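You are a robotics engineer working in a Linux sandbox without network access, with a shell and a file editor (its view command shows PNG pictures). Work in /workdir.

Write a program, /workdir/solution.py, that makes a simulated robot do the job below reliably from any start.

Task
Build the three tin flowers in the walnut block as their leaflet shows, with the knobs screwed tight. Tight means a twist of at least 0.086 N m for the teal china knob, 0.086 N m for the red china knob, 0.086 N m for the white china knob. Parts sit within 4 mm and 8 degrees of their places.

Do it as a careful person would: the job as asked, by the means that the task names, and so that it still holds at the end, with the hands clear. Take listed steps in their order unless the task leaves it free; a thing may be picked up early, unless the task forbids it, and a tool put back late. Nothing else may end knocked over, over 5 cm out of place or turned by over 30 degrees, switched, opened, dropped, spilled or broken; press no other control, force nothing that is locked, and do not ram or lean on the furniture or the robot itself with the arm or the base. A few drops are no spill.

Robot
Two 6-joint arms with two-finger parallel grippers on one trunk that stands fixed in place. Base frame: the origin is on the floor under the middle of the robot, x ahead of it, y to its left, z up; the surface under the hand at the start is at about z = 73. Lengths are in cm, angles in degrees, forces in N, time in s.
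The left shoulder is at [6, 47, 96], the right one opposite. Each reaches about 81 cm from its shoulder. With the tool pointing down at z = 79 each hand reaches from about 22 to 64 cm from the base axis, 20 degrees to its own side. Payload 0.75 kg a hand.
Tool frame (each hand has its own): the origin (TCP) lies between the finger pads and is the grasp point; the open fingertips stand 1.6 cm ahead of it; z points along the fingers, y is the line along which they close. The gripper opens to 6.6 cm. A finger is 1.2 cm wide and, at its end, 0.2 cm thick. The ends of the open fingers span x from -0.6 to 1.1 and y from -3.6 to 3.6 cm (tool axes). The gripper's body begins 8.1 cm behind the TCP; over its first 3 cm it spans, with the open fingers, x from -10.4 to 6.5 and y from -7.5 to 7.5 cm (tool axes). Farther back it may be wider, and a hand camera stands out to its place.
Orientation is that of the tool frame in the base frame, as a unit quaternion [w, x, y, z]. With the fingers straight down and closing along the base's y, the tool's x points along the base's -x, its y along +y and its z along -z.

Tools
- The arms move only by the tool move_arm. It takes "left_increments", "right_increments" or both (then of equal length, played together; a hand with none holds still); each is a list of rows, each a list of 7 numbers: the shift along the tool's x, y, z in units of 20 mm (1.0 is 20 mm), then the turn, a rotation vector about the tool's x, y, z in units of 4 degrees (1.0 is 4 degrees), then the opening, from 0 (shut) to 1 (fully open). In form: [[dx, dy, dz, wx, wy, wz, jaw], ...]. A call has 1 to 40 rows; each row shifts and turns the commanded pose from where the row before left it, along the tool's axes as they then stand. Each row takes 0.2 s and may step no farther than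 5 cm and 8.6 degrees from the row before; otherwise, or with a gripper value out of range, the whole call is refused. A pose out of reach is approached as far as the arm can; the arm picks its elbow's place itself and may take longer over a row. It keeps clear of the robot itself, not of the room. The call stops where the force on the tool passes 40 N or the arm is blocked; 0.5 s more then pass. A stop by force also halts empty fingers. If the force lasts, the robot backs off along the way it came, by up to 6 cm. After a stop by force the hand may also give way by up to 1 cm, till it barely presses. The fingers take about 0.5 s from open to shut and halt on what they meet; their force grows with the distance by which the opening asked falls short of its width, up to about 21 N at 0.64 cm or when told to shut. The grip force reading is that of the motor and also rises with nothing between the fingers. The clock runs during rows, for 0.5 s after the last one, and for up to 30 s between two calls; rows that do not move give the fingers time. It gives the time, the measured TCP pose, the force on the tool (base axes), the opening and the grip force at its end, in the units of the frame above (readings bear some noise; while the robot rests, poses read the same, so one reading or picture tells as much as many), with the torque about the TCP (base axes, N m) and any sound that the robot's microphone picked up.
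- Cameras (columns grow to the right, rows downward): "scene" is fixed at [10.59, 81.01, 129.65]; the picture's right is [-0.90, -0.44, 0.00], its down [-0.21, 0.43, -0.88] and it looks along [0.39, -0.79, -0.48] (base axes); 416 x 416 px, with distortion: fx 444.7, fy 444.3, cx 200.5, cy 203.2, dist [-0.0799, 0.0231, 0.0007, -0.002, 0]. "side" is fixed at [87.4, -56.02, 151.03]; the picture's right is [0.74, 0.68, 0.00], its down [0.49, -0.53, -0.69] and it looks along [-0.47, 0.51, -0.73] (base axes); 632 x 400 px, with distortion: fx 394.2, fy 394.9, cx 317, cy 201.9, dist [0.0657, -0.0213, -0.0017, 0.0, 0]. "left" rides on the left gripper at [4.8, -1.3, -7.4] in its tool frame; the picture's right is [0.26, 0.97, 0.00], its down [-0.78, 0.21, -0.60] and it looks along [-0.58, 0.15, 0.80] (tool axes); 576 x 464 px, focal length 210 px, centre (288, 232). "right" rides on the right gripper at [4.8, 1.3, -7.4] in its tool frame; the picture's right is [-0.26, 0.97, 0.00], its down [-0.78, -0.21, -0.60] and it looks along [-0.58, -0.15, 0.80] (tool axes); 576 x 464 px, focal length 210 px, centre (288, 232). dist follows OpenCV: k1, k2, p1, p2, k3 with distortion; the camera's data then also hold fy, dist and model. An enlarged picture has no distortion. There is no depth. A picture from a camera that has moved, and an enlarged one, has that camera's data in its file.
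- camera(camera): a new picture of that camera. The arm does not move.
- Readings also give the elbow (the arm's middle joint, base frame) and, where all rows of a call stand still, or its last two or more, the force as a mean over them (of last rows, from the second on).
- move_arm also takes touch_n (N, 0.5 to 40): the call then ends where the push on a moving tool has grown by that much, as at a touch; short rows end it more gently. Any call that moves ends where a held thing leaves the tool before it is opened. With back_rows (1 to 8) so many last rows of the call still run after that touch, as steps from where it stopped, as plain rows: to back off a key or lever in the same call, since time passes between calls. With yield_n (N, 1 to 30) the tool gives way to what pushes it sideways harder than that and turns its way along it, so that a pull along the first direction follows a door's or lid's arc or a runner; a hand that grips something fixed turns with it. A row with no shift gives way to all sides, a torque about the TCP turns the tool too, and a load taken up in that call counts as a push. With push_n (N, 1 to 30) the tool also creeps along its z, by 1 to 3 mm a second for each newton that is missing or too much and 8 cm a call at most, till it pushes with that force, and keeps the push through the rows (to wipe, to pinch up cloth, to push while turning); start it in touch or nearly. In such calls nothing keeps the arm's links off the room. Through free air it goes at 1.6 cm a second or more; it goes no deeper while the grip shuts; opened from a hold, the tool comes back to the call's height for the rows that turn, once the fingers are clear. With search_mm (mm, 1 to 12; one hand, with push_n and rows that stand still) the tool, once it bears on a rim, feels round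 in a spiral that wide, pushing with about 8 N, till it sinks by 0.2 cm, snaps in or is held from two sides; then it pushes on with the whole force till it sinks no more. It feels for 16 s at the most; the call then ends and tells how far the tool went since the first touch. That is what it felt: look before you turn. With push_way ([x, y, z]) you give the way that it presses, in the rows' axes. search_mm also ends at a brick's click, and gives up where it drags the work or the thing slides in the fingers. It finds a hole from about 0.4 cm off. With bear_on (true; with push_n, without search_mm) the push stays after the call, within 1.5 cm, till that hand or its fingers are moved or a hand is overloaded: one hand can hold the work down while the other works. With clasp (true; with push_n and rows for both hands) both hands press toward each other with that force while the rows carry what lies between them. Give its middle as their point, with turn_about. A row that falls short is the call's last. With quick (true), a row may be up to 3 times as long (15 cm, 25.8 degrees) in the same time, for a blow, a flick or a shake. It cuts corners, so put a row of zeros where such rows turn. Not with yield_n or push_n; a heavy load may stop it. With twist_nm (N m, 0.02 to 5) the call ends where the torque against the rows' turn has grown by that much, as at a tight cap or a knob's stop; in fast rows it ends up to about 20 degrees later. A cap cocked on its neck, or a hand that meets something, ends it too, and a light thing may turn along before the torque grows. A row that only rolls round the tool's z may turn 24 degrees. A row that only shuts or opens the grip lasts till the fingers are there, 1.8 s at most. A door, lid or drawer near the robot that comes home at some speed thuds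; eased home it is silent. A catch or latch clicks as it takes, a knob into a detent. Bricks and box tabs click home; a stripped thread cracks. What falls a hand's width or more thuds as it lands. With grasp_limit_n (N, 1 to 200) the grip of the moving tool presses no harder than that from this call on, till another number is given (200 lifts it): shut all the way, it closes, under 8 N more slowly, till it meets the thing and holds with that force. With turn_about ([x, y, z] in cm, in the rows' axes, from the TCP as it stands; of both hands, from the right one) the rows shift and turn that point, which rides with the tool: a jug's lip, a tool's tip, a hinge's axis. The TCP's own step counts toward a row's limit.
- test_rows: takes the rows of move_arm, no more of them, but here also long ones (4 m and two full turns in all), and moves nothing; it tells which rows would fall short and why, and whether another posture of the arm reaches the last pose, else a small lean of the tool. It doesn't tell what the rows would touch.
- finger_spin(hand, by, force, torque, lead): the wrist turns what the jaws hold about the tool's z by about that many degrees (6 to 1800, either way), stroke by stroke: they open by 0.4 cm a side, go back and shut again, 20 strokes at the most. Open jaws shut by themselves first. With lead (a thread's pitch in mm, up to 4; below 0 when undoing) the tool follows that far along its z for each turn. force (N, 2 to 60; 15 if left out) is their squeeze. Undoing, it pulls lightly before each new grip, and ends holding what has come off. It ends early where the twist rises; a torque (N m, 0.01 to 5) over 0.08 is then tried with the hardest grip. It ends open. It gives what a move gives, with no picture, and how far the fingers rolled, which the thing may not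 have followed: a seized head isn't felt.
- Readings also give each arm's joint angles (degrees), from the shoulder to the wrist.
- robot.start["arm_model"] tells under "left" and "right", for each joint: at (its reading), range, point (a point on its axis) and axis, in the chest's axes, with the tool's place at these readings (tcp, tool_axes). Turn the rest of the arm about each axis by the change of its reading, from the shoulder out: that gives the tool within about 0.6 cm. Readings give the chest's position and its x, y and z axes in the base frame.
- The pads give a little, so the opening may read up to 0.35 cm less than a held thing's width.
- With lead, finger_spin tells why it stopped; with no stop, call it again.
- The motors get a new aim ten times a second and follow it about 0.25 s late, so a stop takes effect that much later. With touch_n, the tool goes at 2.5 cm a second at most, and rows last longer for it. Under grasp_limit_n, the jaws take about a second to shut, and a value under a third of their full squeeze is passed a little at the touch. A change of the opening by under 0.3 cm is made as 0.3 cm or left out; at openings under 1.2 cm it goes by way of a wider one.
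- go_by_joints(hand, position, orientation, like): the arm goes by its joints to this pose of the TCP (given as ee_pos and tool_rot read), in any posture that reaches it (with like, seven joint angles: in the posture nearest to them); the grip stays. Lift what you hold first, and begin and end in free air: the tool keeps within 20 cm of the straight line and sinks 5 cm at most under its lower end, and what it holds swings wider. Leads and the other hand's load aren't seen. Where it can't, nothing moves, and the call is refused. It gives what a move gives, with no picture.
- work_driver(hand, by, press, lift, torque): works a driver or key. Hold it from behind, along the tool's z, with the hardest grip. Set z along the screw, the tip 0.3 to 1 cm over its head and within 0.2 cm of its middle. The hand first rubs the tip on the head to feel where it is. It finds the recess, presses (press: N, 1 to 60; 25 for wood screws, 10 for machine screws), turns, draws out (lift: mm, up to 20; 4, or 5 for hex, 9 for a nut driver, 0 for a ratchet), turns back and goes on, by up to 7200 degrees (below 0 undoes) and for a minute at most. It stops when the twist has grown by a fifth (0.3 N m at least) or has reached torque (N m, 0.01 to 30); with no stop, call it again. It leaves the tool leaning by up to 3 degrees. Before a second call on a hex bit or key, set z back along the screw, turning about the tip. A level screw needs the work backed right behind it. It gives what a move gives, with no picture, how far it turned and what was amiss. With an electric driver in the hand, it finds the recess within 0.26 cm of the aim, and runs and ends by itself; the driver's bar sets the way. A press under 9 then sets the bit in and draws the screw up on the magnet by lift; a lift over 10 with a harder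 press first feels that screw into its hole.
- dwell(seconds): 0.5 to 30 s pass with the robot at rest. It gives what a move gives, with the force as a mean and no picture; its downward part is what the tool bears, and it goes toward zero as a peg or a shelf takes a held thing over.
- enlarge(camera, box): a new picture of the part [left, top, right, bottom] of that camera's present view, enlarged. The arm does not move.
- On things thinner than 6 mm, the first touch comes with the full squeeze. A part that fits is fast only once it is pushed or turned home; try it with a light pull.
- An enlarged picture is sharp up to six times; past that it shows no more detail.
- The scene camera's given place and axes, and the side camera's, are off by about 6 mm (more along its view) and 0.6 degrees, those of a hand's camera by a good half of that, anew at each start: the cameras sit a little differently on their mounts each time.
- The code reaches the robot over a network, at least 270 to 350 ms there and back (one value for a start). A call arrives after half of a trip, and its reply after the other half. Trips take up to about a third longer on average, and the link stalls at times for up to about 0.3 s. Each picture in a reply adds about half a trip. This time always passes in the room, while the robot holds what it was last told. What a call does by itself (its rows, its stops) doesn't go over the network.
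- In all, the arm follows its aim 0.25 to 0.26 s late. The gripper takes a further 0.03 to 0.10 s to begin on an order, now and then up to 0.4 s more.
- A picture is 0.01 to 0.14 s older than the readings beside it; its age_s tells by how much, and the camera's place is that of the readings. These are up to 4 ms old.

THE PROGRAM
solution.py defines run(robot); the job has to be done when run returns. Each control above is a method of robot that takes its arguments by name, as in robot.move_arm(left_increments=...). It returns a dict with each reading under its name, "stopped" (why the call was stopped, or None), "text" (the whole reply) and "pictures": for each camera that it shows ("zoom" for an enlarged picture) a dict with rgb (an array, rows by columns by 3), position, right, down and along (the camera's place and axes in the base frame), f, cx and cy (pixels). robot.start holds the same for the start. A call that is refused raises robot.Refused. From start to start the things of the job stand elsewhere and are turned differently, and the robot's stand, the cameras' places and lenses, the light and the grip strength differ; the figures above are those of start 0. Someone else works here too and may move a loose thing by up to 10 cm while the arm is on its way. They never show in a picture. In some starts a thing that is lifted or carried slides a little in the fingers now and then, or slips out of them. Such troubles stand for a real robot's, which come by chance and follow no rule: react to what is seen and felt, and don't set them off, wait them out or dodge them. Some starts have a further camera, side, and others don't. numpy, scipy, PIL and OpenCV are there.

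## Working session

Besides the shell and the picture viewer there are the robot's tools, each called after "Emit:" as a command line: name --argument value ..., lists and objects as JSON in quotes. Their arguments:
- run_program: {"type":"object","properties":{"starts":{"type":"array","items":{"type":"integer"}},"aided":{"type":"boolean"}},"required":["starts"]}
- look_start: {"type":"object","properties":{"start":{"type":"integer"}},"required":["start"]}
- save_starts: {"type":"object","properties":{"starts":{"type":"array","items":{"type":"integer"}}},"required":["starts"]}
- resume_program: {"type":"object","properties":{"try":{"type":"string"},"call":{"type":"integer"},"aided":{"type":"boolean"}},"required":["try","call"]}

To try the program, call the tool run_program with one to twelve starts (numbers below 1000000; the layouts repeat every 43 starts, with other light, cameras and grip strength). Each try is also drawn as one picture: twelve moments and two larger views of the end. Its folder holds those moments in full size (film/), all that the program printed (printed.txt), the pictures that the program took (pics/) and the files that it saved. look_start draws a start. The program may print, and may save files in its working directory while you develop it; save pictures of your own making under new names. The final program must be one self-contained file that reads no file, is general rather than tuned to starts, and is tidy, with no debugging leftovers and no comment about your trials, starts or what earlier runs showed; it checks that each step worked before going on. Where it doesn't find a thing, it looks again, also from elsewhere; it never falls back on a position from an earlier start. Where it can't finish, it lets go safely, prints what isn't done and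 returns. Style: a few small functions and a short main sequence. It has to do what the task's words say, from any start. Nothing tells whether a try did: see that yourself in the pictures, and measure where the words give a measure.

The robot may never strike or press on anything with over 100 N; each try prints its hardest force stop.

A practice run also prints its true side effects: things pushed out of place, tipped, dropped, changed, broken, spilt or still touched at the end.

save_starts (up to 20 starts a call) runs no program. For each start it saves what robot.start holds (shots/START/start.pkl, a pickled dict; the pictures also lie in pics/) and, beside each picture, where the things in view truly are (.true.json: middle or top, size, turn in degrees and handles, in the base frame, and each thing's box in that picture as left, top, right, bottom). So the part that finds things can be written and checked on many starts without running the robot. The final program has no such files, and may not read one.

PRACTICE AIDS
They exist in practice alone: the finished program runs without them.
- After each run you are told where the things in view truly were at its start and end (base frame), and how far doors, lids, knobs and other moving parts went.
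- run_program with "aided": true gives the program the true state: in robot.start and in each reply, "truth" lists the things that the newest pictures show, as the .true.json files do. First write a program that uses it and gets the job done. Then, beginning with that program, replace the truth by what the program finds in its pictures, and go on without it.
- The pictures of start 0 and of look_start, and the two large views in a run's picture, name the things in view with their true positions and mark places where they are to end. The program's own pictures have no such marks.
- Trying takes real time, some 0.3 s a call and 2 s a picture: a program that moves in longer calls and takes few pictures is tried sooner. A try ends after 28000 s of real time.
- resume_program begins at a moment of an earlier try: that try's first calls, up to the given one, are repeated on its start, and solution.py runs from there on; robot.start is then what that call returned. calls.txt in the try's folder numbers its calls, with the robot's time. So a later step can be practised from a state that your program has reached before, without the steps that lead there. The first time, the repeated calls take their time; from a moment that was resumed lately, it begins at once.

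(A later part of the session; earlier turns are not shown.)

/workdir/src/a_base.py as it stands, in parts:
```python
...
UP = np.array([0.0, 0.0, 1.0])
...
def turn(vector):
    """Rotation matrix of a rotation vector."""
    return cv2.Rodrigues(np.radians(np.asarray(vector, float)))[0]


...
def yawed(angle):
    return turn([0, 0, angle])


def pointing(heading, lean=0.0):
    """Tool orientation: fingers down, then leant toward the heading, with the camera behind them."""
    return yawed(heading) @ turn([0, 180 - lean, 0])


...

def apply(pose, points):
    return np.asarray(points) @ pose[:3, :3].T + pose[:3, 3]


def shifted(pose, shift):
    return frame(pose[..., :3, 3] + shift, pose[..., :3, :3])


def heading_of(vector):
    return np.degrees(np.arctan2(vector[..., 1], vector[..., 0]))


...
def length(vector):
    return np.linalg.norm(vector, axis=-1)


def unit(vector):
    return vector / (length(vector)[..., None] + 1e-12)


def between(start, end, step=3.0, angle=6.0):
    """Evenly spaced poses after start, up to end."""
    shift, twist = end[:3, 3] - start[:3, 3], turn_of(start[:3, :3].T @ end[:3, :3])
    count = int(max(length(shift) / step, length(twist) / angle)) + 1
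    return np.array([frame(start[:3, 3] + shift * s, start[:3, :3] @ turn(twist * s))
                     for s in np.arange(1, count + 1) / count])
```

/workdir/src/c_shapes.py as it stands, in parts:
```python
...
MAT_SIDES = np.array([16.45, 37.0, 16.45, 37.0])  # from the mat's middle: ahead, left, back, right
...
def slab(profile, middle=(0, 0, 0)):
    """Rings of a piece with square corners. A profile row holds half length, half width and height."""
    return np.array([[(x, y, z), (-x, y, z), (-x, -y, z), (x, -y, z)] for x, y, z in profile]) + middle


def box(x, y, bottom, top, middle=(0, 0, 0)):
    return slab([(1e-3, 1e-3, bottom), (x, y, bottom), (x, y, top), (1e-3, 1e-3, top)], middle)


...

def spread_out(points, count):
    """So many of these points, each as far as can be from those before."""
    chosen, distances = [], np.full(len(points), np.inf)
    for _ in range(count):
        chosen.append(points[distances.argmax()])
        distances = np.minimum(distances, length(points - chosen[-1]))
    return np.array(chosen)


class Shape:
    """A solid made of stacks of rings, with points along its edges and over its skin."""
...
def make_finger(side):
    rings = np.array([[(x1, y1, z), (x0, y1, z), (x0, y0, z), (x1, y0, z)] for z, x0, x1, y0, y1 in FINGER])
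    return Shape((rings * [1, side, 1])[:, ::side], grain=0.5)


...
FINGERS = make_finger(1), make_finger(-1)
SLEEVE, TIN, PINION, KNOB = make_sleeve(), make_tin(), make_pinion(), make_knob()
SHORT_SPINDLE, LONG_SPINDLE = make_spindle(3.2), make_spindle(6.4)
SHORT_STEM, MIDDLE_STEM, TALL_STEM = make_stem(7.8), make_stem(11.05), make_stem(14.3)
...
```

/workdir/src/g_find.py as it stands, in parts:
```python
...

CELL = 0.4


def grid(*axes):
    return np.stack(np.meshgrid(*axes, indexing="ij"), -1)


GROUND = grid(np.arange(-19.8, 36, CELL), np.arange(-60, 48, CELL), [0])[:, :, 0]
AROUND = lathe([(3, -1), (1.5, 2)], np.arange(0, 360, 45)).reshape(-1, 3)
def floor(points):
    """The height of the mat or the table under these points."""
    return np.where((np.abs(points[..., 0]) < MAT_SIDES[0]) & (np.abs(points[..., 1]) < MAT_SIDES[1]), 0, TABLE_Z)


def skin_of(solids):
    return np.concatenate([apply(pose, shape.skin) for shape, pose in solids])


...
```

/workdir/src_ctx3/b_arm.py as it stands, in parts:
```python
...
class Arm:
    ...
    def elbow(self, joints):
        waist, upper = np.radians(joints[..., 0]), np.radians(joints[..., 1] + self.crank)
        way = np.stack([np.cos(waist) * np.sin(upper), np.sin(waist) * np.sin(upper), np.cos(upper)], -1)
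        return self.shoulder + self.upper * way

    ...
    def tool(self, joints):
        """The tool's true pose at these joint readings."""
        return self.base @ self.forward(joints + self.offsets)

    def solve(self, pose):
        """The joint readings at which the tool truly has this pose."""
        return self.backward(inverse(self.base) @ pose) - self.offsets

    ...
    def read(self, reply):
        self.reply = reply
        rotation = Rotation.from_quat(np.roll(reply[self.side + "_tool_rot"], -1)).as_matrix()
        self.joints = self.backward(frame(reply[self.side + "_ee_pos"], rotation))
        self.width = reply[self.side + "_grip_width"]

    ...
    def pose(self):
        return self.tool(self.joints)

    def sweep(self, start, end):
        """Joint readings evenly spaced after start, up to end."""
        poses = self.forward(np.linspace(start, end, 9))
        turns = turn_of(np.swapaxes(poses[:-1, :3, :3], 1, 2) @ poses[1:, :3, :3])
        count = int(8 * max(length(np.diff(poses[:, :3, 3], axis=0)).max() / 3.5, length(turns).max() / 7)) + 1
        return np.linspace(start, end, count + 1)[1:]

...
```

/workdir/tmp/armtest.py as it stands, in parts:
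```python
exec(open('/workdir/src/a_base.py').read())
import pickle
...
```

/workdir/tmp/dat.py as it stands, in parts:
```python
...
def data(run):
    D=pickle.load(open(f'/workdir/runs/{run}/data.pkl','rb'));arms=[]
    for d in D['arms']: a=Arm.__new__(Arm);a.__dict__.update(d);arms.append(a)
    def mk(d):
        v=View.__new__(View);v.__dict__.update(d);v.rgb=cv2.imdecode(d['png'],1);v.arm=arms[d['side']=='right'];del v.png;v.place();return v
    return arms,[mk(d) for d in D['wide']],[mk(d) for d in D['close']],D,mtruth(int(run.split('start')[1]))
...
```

```bash
cd /workdir
python3 - <<'E'
p='src/a_base.py';s=open(p).read()
s=s.replace('''    return yawed(heading) @ turn([0, 180 - lean, 0])
''','''    angles = np.stack(np.broadcast_arrays(heading, 180 - np.asarray(lean)), -1)
    return Rotation.from_euler("ZY", angles.reshape(-1, 2), degrees=True).as_matrix().reshape(angles.shape[:-1] + (3, 3))
''')
s=s.replace('''def apply(pose, points):
    return np.asarray(points) @ pose[:3, :3].T + pose[:3, 3]
''','''def apply(pose, points):
    """Points given in a pose's frame (or, as a list, in each of many poses' frames), as seen from outside it."""
    moved = np.asarray(points) @ np.swapaxes(pose[..., :3, :3], -1, -2)
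    return moved + (pose[..., None, :3, 3] if np.ndim(points) > 1 else pose[..., :3, 3])
''')
s=s.replace('''def heading_of''','''def grid(*axes):
    return np.stack(np.meshgrid(*axes, indexing="ij"), -1)


def heading_of''',1)
open(p,'w').write(s)
p='src/g_find.py';s=open(p).read()
s=s.replace('''CELL = 0.4


def grid(*axes):
    return np.stack(np.meshgrid(*axes, indexing="ij"), -1)


''','CELL = 0.4\n');open(p,'w').write(s)
p='src/c_shapes.py';s=open(p).read()
s=s.replace('''def spread_out(points, count):''','''def spread_out(points, count, spacing=1.0):''').replace("length(points - chosen[-1]))","length(points - chosen[-1]) / spacing)")
s=s.replace("[:, ::side], grain=0.5)","[:, ::side], grain=0.12)")
s+='''MAT_RIM = Shape(slab([(*MAT_SIDES[:2], -0.6), (*MAT_SIDES[:2], 0)]))
GRIPPER = Shape(box(3.35, 7.6, -11, -8.1, (0.15, 0, 0)), box(3.75, 2.2, -14, -9.2, (-6.95, 0, 0)),
                box(1.5, 2.7, -9.5, -6.4, (5, 0, 0)), box(4, 4, -23, -11), grain=0.5)
'''
open(p,'w').write(s)
E
cat > src/h_plan.py <<'E'


# ---------------------------------------------------------------- keeping clear of things

def hand_points():
    """Points over the hand, denser toward the tips; the way that each goes as the jaws open, and its safety margin."""
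    pieces = [spread_out(shape.skin, 190, 4.7 - shape.skin[:, 2]) for shape in (*FINGERS, GRIPPER)]
    points = np.concatenate(pieces)
    return points, np.repeat([[0, 0.5, 0], [0, -0.5, 0], [0, 0, 0]], 190, 0), 0.14 - 0.06 * points[:, 2]


HAND, OPENS, MARGINS = hand_points()


def obstacles(solids):
    return cKDTree(skin_of(solids))


def gaps(points, tree, most=2.5):
    """How far these points are from the obstacles and from the ground."""
    return np.minimum(tree.query(points, distance_upper_bound=most)[0], points[..., 2] - floor(points) + 0.45).clip(None, most)


def clearance(arm, joints, opening, tree):
    """The least gap that hand and forearm leave, at each of these joint readings."""
    tools, elbows = arm.tool(joints), apply(arm.base, arm.elbow(joints + arm.offsets))
    hand = apply(tools, HAND + np.multiply.outer(opening, OPENS))
    forearm = np.linspace(apply(tools, [0, 0, -arm.hand]), elbows, 9)[1:6]
    return np.minimum((gaps(hand, tree, 4) - MARGINS).min(-1), gaps(forearm, tree, 8).min(0) - 4.5)


def effort(arm, ways, opening, tree):
    """How awkward it is to take the tool through a few poses, for many such ways at once; infinite if it can't."""
    total = np.where(ways[0][..., 2, 2] < -0.45, 0, np.inf)
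    for tools in ways:
        left = np.isfinite(total)
        if left.any():
            slack = arm.slack(arm.solve(tools[left]))
            total[left] = np.maximum(total[left], np.where(slack > 0, (1 - slack / 12).clip(0) ** 2, np.inf))
    worst = np.zeros_like(total)
    for tools in ways:
        left = np.isfinite(total + worst)
        if left.any():
            gap = clearance(arm, arm.solve(tools[left]), np.broadcast_to(opening, left.shape)[left], tree)
            worst[left] = np.maximum(worst[left], np.where(gap > 0.05, 4 * (1 - gap / 0.9).clip(0) ** 2, np.inf))
    return total + worst


def within_reach(arm, pose):
    """This pose, drawn toward the shoulder as far as it takes to reach it."""
    inward = unit((apply(arm.base, arm.shoulder) - pose[:3, 3]) * [1, 1, 0])
    poses = shifted(pose, np.arange(0, 20, 0.5)[:, None] * inward)
    return poses[np.argmax(arm.solve(poses)[:, 2] > arm.LIMITS[0, 2])]


def route(arm, start, goal, opening, tree, load=None):
    """Joint readings that lead up, across and down to a goal, as low as the obstacles allow; load: points in the hand."""
    def gap(path):
        least = clearance(arm, path, opening, tree)
        return least if load is None else np.minimum(least, gaps(apply(arm.tool(path), load), tree).min(-1) - 0.3)

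    def stairs(pose, rise):
        return arm.solve(between(pose, within_reach(arm, shifted(pose, UP * rise)), 1.5))

    best, ends = (-9, None), gap(arm.solve(np.array([start, goal])))
    for first, last in sorted(grid(*[[0, 3, 7, 12, 18]] * 2).reshape(-1, 2).tolist(), key=sum):
        up, down = stairs(start, first), stairs(goal, last)
        across = arm.sweep(up[-1], down[-1])
        finely = np.linspace(up[-1], down[-1], 3 * len(across))
        merit = min(gap(finely).min() - 1.5, gap(up).min() - min(ends[0], 1) + 0.3, gap(down).min() - min(ends[1], 1) + 0.3)
        if merit > best[0]:
            best = merit, np.r_[up[1::2], [up[-1]] * 2 * bool(first), across, [down[-1]] * bool(last), down[-2::-2],
                                [arm.solve(goal)]] if False else None
    return best


# ---------------------------------------------------------------- choosing a grasp

PAD = np.array([0.27, 0, 1.2])  # the point between the pads that is brought to a part's axis
# Where each part may be gripped: the height on its axis, its thickness there, and how unwillingly.
HOLDS = {SLEEVE: [(1.75, 1.6, 0)], TIN: [(1.0, 5.7, 0)], PINION: [(1.05, 1.6, 0), (0.3, 2.75, 6)], KNOB: [(1.35, 2.6, 0)],
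         SHORT_SPINDLE: [(2.4, 1.85, 0)], LONG_SPINDLE: [(5.6, 1.85, 0), (4.0, 1.85, 0.3)],
         **{stem: [(stem.height - 2.5, 0.6, 0), (2.7, 1.2, 6)] for stem in (SHORT_STEM, MIDDLE_STEM, TALL_STEM)}}
E
cat src/c_shapes.py | sed -n 1,30p
```

```text
# ---------------------------------------------------------------- what the things look like

MAT_LEVEL = 74.2  # over the floor; once the arms are calibrated, all places count from the middle of the mat's top
TABLE_Z = -1.2
MAT_SIDES = np.array([16.45, 37.0, 16.45, 37.0])  # from the mat's middle: ahead, left, back, right
TABLE_SIDES = np.array([60.6, 49.4, 21.4, 69.5])
TABLE_HUE = np.array([-0.205, -0.04])  # hues are counted from the mat's

# Paints: the direction (degrees) and distance of their hue from the mat's, and their log brightness against it.
PAINTS = dict(green=((188, 225), (0.31, 9), (-9, 9)), brass=((145, 172), (0.48, 9), (-9, 9)),
              copper=((112, 143), (0.58, 9), (-9, 9)), walnut=((108, 143), (0.25, 0.75), (-9, -0.3)),
              dark=((90, 178), (0.05, 0.35), (-9, -0.5)), silver=((112, 152), (0.1, 0.2), (-1, 9)),
              white=((112, 155), (0.1, 0.28), (-0.35, 9)), teal=((235, 275), (0.22, 9), (-9, 9)),
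              red=((75, 112), (0.5, 9), (-9, 9)), any=((-1, 361), (-1, 9), (-9, 9)))
GLARE = -0.11, 0.11, 0.4

UPRIGHT, TIPPED, LYING, UPTURNED = (0, 0), (8, 55), (65, 115), (180, 180)  # ranges of tilt

# Sections of the gripper in the tool frame: z, then from and to in x and in y (a finger's from its opening).
FINGER = np.array([(-8.5, -2.1, 2.1, 0.9, 2.5), (-6.2, -2.7, 2.6, 0.9, 2.5), (-5.3, -2.95, 2.9, 0.85, 2.55),
                   (-3.7, -2.35, 1.85, 0.62, 2.4), (1.67, -0.27, 0.8, -0.03, 0.13)])


def lathe(profile, angles=np.arange(0, 360, 15), waves=0.0):
    """Rings of a turned piece. A profile row holds radius, height and how deep the waves cut in."""
    radius, height, depth = np.array([(*row, 0)[:3] for row in profile], float).T[:, :, None]
    radius, angles = np.maximum(radius - depth * waves, 1e-3), np.radians(angles)
    return np.stack(np.broadcast_arrays(radius * np.cos(angles), radius * np.sin(angles), height), -1)
```

```bash
cd /workdir && ls -la . src exp tmp | head -120 && cat build.sh && wc -l src/*.py
```

```text
.:
total 112
drwxr-xr-x 11 agent agent  4096 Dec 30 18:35 .
drwxr-xr-x 22 root  root   4096 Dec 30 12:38 ..
drwxr-xr-x  2 agent agent  4096 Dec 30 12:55 __pycache__
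-rwxr-xr-x  1 agent agent    81 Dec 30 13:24 build.sh
drwxr-xr-x  2 agent agent  4096 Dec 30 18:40 exp
-rw-r--r--  1 agent agent  3574 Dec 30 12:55 lib0.py
-rw-r--r--  1 agent agent   852 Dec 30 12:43 mont.py
drwxr-xr-x  2 agent agent  4096 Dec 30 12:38 pics
drwxr-xr-x 45 agent agent  4096 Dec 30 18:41 runs
drwxr-xr-x 30 agent agent  4096 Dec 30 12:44 shots
-rw-r--r--  1 agent agent 41300 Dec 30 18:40 solution.py
drwxr-xr-x  2 agent agent  4096 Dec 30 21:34 src
drwxr-xr-x  2 agent agent  4096 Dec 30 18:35 src_ctx3
drwxr-xr-x  3 agent agent  4096 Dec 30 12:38 start0
drwxr-xr-x  3 agent agent  4096 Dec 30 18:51 tmp
-rw-r--r--  1 agent agent   898 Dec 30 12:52 vis0.py

exp:
total 44
drwxr-xr-x  2 agent agent 4096 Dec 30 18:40 .
drwxr-xr-x 11 agent agent 4096 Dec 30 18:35 ..
-rw-r--r--  1 agent agent  995 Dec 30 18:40 collect.py
-rw-r--r--  1 agent agent 3468 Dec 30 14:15 common.py
-rw-r--r--  1 agent agent 1502 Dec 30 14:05 drag.py
-rw-r--r--  1 agent agent 2260 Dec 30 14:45 knob.py
-rw-r--r--  1 agent agent 1039 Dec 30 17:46 knob2.py
-rw-r--r--  1 agent agent 1809 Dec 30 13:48 show.py
-rw-r--r--  1 agent agent 1818 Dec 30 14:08 stems.py
-rw-r--r--  1 agent agent  854 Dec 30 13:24 survey.py
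-rw-r--r--  1 agent agent 3442 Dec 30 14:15 thread.py

src:
total 76
drwxr-xr-x  2 agent agent 4096 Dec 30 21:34 .
drwxr-xr-x 11 agent agent 4096 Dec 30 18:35 ..
-rw-r--r--  1 agent agent 2622 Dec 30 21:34 a_base.py
-rw-r--r--  1 agent agent 6522 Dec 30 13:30 b_arm.py
-rw-r--r--  1 agent agent 9352 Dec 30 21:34 c_shapes.py
-rw-r--r--  1 agent agent 6006 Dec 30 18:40 d_view.py
-rw-r--r--  1 agent agent 4495 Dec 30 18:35 e_calib.py
-rw-r--r--  1 agent agent 4025 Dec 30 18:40 f_fit.py
-rw-r--r--  1 agent agent 8669 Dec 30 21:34 g_find.py
-rw-r--r--  1 agent agent 4210 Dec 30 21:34 h_plan.py
-rw-r--r--  1 agent agent 1482 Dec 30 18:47 j_survey.py

tmp:
total 6628
drwxr-xr-x  3 agent agent    4096 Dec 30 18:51 .
drwxr-xr-x 11 agent agent    4096 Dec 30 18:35 ..
-rw-r--r--  1 agent agent 2306511 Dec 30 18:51 a.png
-rw-r--r--  1 agent agent     387 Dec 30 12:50 an1.py
-rw-r--r--  1 agent agent    1188 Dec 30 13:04 an2.py
-rw-r--r--  1 agent agent     468 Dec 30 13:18 an3.py
-rw-r--r--  1 agent agent     317 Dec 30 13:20 an4.py
-rw-r--r--  1 agent agent    3456 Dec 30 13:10 armtest.py
-rw-r--r--  1 agent agent 1242870 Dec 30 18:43 b.png
-rw-r--r--  1 agent agent 3055648 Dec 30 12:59 c.png
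drwxr-xr-x  2 agent agent    4096 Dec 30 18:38 cache
-rw-r--r--  1 agent agent     963 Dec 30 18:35 cal_cache.py
-rw-r--r--  1 agent agent    1210 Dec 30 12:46 camerr.py
-rw-r--r--  1 agent agent    1018 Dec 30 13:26 chroma.py
-rw-r--r--  1 agent agent    2207 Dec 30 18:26 col.py
-rw-r--r--  1 agent agent    1618 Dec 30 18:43 dat.py
-rw-r--r--  1 agent agent    1809 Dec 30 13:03 ext.py
-rw-r--r--  1 agent agent    5984 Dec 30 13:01 fitpose.py
-rw-r--r--  1 agent agent     787 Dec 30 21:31 o1.txt
-rw-r--r--  1 agent agent     669 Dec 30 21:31 o2.txt
-rw-r--r--  1 agent agent     923 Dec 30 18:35 off.py
-rw-r--r--  1 agent agent    1797 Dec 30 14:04 rect.py
-rw-r--r--  1 agent agent     229 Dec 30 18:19 s1.py
-rw-r--r--  1 agent agent     305 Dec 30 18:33 s2.py
-rw-r--r--  1 agent agent     898 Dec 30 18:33 s3.py
-rw-r--r--  1 agent agent     871 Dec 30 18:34 s4.py
-rw-r--r--  1 agent agent     534 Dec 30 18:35 s5.py
-rw-r--r--  1 agent agent    1725 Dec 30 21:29 s6.py
-rw-r--r--  1 agent agent    1708 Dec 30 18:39 s7.py
-rw-r--r--  1 agent agent     548 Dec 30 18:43 s8.py
-rw-r--r--  1 agent agent     787 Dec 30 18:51 s9.py
-rw-r--r--  1 agent agent     526 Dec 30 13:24 t1.py
-rw-r--r--  1 agent agent    1017 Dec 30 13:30 t2.py
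-rw-r--r--  1 agent agent    2130 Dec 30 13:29 t3.py
-rw-r--r--  1 agent agent     956 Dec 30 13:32 t4.py
-rw-r--r--  1 agent agent     972 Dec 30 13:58 t5.py
-rw-r--r--  1 agent agent     805 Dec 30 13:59 t6.py
-rw-r--r--  1 agent agent    2423 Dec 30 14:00 t7.py
-rw-r--r--  1 agent agent    1072 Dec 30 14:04 t8.py
-rw-r--r--  1 agent agent     480 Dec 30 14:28 t9.py
-rw-r--r--  1 agent agent     264 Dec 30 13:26 v1.py
-rw-r--r--  1 agent agent     371 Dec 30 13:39 vv.py
-rw-r--r--  1 agent agent    4507 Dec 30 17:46 x.py
#!/bin/sh
# build.sh [extra]  -> solution.py
cat src/[a-y]_*.py $1 > solution.py
   86 src/a_base.py
  132 src/b_arm.py
  174 src/c_shapes.py
  125 src/d_view.py
   79 src/e_calib.py
   65 src/f_fit.py
  168 src/g_find.py
   83 src/h_plan.py
   38 src/j_survey.py
  950 total
```

```bash
cd /workdir && cat src/a_base.py src/b_arm.py
```

```text
from functools import cached_property, lru_cache

import cv2
import numpy as np
from scipy import ndimage
from scipy.spatial import cKDTree
from scipy.spatial.transform import Rotation

UP = np.array([0.0, 0.0, 1.0])


class Trouble(Exception):
    """A step did not work out."""


# ---------------------------------------------------------------- geometry (cm, degrees, 4 x 4 poses)

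def turn(vector):
    """Rotation matrix of a rotation vector."""
    return cv2.Rodrigues(np.radians(np.asarray(vector, float)))[0]


def turn_of(matrix):
    return Rotation.from_matrix(matrix).as_rotvec(degrees=True)


def yawed(angle):
    return turn([0, 0, angle])


def pointing(heading, lean=0.0):
    """Tool orientation: fingers down, then leant toward the heading, with the camera behind them."""
    angles = np.stack(np.broadcast_arrays(heading, 180 - np.asarray(lean)), -1)
    return Rotation.from_euler("ZY", angles.reshape(-1, 2), degrees=True).as_matrix().reshape(angles.shape[:-1] + (3, 3))


def frame(position=(0, 0, 0), rotation=np.eye(3)):
    pose = np.zeros(np.broadcast_shapes(np.shape(position)[:-1], np.shape(rotation)[:-2]) + (4, 4))
    pose[..., :3, :3], pose[..., :3, 3], pose[..., 3, 3] = rotation, position, 1
    return pose


inverse = np.linalg.inv


def apply(pose, points):
    """Points given in a pose's frame (or, as a list, in each of many poses' frames), as seen from outside it."""
    moved = np.asarray(points) @ np.swapaxes(pose[..., :3, :3], -1, -2)
    return moved + (pose[..., None, :3, 3] if np.ndim(points) > 1 else pose[..., :3, 3])


def shifted(pose, shift):
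    return frame(pose[..., :3, 3] + shift, pose[..., :3, :3])


def grid(*axes):
    return np.stack(np.meshgrid(*axes, indexing="ij"), -1)


def heading_of(vector):
    return np.degrees(np.arctan2(vector[..., 1], vector[..., 0]))


def tilt_of(pose):
    """Angle between a pose's z axis and the upward direction."""
    return np.degrees(np.arccos(np.clip(pose[..., 2, 2], -1, 1)))


def wrap(angle, period=360.0):
    return (angle + period / 2) % period - period / 2


def length(vector):
    return np.linalg.norm(vector, axis=-1)


def unit(vector):
    return vector / (length(vector)[..., None] + 1e-12)


def between(start, end, step=3.0, angle=6.0):
    """Evenly spaced poses after start, up to end."""
    shift, twist = end[:3, 3] - start[:3, 3], turn_of(start[:3, :3].T @ end[:3, :3])
    count = int(max(length(shift) / step, length(twist) / angle)) + 1
    return np.array([frame(start[:3, 3] + shift * s, start[:3, :3] @ turn(twist * s))
                     for s in np.arange(1, count + 1) / count])


# ---------------------------------------------------------------- arms

class Arm:
    """An arm's kinematics, the errors of its readings, and moves that allow for sag and friction."""

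    FRICTION = np.array([0.14, 1.05, 0.42, 0.13, 0.17, 0.13])  # how far a joint trails its aim
    LIMITS = np.array([[-150, -95, 31, -120, 18, -168], [150, 67, 160, 120, 121, 168]])
    TOOL = turn([0, 90, 0])

    def __init__(self, robot, side):
        self.robot, self.side, self.sign = robot, side, 1 if side == "left" else -1
        model = robot.start["arm_model"][side]
        points = np.array([model["point"][k] for k in (1, 3, 5)] + [model["tcp"]]) + robot.start["chest position"]
        links = np.diff(points, axis=0)
        self.shoulder, (self.upper, self.fore, self.hand) = points[0], length(links)
        self.crank = model["at"][3] - np.degrees(np.arccos(unit(links[0]) @ unit(links[1])))
        self.offsets, self.base, self.mount = np.zeros(6), np.eye(4), np.eye(4)  # found by calibration
        self.jaw, self.load = 1.0, None
        self.read(robot.start)
        self.aim = self.joints + self.sag(self.joints)

    def elbow(self, joints):
        waist, upper = np.radians(joints[..., 0]), np.radians(joints[..., 1] + self.crank)
        way = np.stack([np.cos(waist) * np.sin(upper), np.sin(waist) * np.sin(upper), np.cos(upper)], -1)
        return self.shoulder + self.upper * way

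    @staticmethod
    def forearm(joints):
        angles = np.stack([joints[..., 0], joints[..., 1] + joints[..., 2] - 90], -1)
        return Rotation.from_euler("ZY", angles, degrees=True).as_matrix()

    def forward(self, joints):
        forearm = self.forearm(joints)
        tool = forearm @ Rotation.from_euler("XYX", joints[..., 3:], degrees=True).as_matrix() @ self.TOOL
        return frame(self.elbow(joints) + self.fore * forearm[..., 0] + self.hand * tool[..., 2], tool)

    def backward(self, pose):
        wrist = pose[..., :3, 3] - self.hand * pose[..., :3, 2] - self.shoulder
        cosine = (length(wrist) ** 2 - self.upper ** 2 - self.fore ** 2) / (2 * self.upper * self.fore)
        bend = np.arccos(np.clip(cosine, -1, 1))
        upper = (np.arctan2(length(wrist[..., :2]), wrist[..., 2])
                 - np.arctan2(self.fore * np.sin(bend), self.upper + self.fore * np.cos(bend)))
        joints = np.stack([heading_of(wrist), np.degrees(upper) - self.crank, np.degrees(bend) + self.crank], -1)
        hand = np.swapaxes(self.forearm(joints), -1, -2) @ pose[..., :3, :3] @ self.TOOL.T
        return np.concatenate([joints, Rotation.from_matrix(hand).as_euler("XYX", degrees=True)], -1)

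    def tool(self, joints):
        """The tool's true pose at these joint readings."""
        return self.base @ self.forward(joints + self.offsets)

    def solve(self, pose):
        """The joint readings at which the tool truly has this pose."""
        return self.backward(inverse(self.base) @ pose) - self.offsets

    def slack(self, joints):
        """Degrees left to the nearest joint limit."""
        return np.minimum(joints - self.LIMITS[0], self.LIMITS[1] - joints).min(-1)

    def sag(self, joints):
        reach = length(self.forward(joints)[..., :2, 3] - self.shoulder[:2])
        return np.multiply.outer(reach - 5, [0, -0.035, 0, 0, 0, 0]) + [0, 0, -0.3, 0, 0, 0]

    def read(self, reply):
        self.reply = reply
        rotation = Rotation.from_quat(np.roll(reply[self.side + "_tool_rot"], -1)).as_matrix()
        self.joints = self.backward(frame(reply[self.side + "_ee_pos"], rotation))
        self.width = reply[self.side + "_grip_width"]

    @property
    def pose(self):
        return self.tool(self.joints)

    def sweep(self, start, end):
        """Joint readings evenly spaced after start, up to end."""
        poses = self.forward(np.linspace(start, end, 9))
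        turns = turn_of(np.swapaxes(poses[:-1, :3, :3], 1, 2) @ poses[1:, :3, :3])
        count = int(8 * max(length(np.diff(poses[:, :3, 3], axis=0)).max() / 3.5, length(turns).max() / 7)) + 1
        return np.linspace(start, end, count + 1)[1:]

    def send(self, aims, **options):
        """Command these joint aims, as steps of the tool from the last aim."""
        rows, last = [], self.forward(self.aim)
        for target in self.forward(np.array(aims)):
            for pose in between(last, target, 4.9, 8.4):
                step, last = inverse(last) @ pose, pose
                rows.append([*step[:3, 3] / 2, *turn_of(step[:3, :3]) / 4, self.jaw])
        self.aim = np.array(aims[-1])
        for first in range(0, len(rows), 40):
            self.call(self.robot.move_arm, **{self.side + "_increments": np.array(rows[first:first + 40]).tolist()},
                      **options)
            if self.reply["stopped"]:
                self.lose_aim()
                return False
        return True

    def call(self, control, **arguments):
        self.read(control(**arguments))

    def lose_aim(self):
        """After the robot has chosen its own aim, take that to be where the arm rests."""
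        self.aim = self.joints + self.sag(self.joints)

    def follow(self, path, free=True, **options):
        """Go through these joint readings, each joint aimed ahead by its friction; False where it was stopped."""
        way, last, aims = np.zeros(6), self.joints.copy(), []
        for joints, sag in zip(path, self.sag(path)):
            moving = np.abs(joints - last) > 0.05
            way[moving], last[moving] = np.sign(joints - last)[moving], joints[moving]
            aims.append(joints + sag + way * self.FRICTION)
        if not self.send(aims + [aims[-1]] * 2 + [aims[-1] - way * self.FRICTION], **options):
            return False
        if free:
            miss = path[-1] - self.joints
            self.aim -= miss - np.clip(miss, -0.3, 0.3) * np.where(way, 0.6, 1)
        return True

    def line(self, pose, step=3.0, **options):
        return self.follow(self.solve(between(self.pose, pose, step)), **options)

    def settle(self, pose, point=(0, 0, 0), within=0.06, tries=4):
        """Correct until a point that rides with the tool lies within so much of its place, sideways."""
        for _ in range(tries):
            miss = apply(self.pose, point) - apply(pose, point)
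            if length(miss[:2]) < within and abs(miss[2]) < 0.2:
                break
            self.line(pose)

    def grip(self, opening, **options):
        self.jaw = float(np.clip(opening / 6.6, 0, 1))
        self.send([self.aim] * 2, **options)
```

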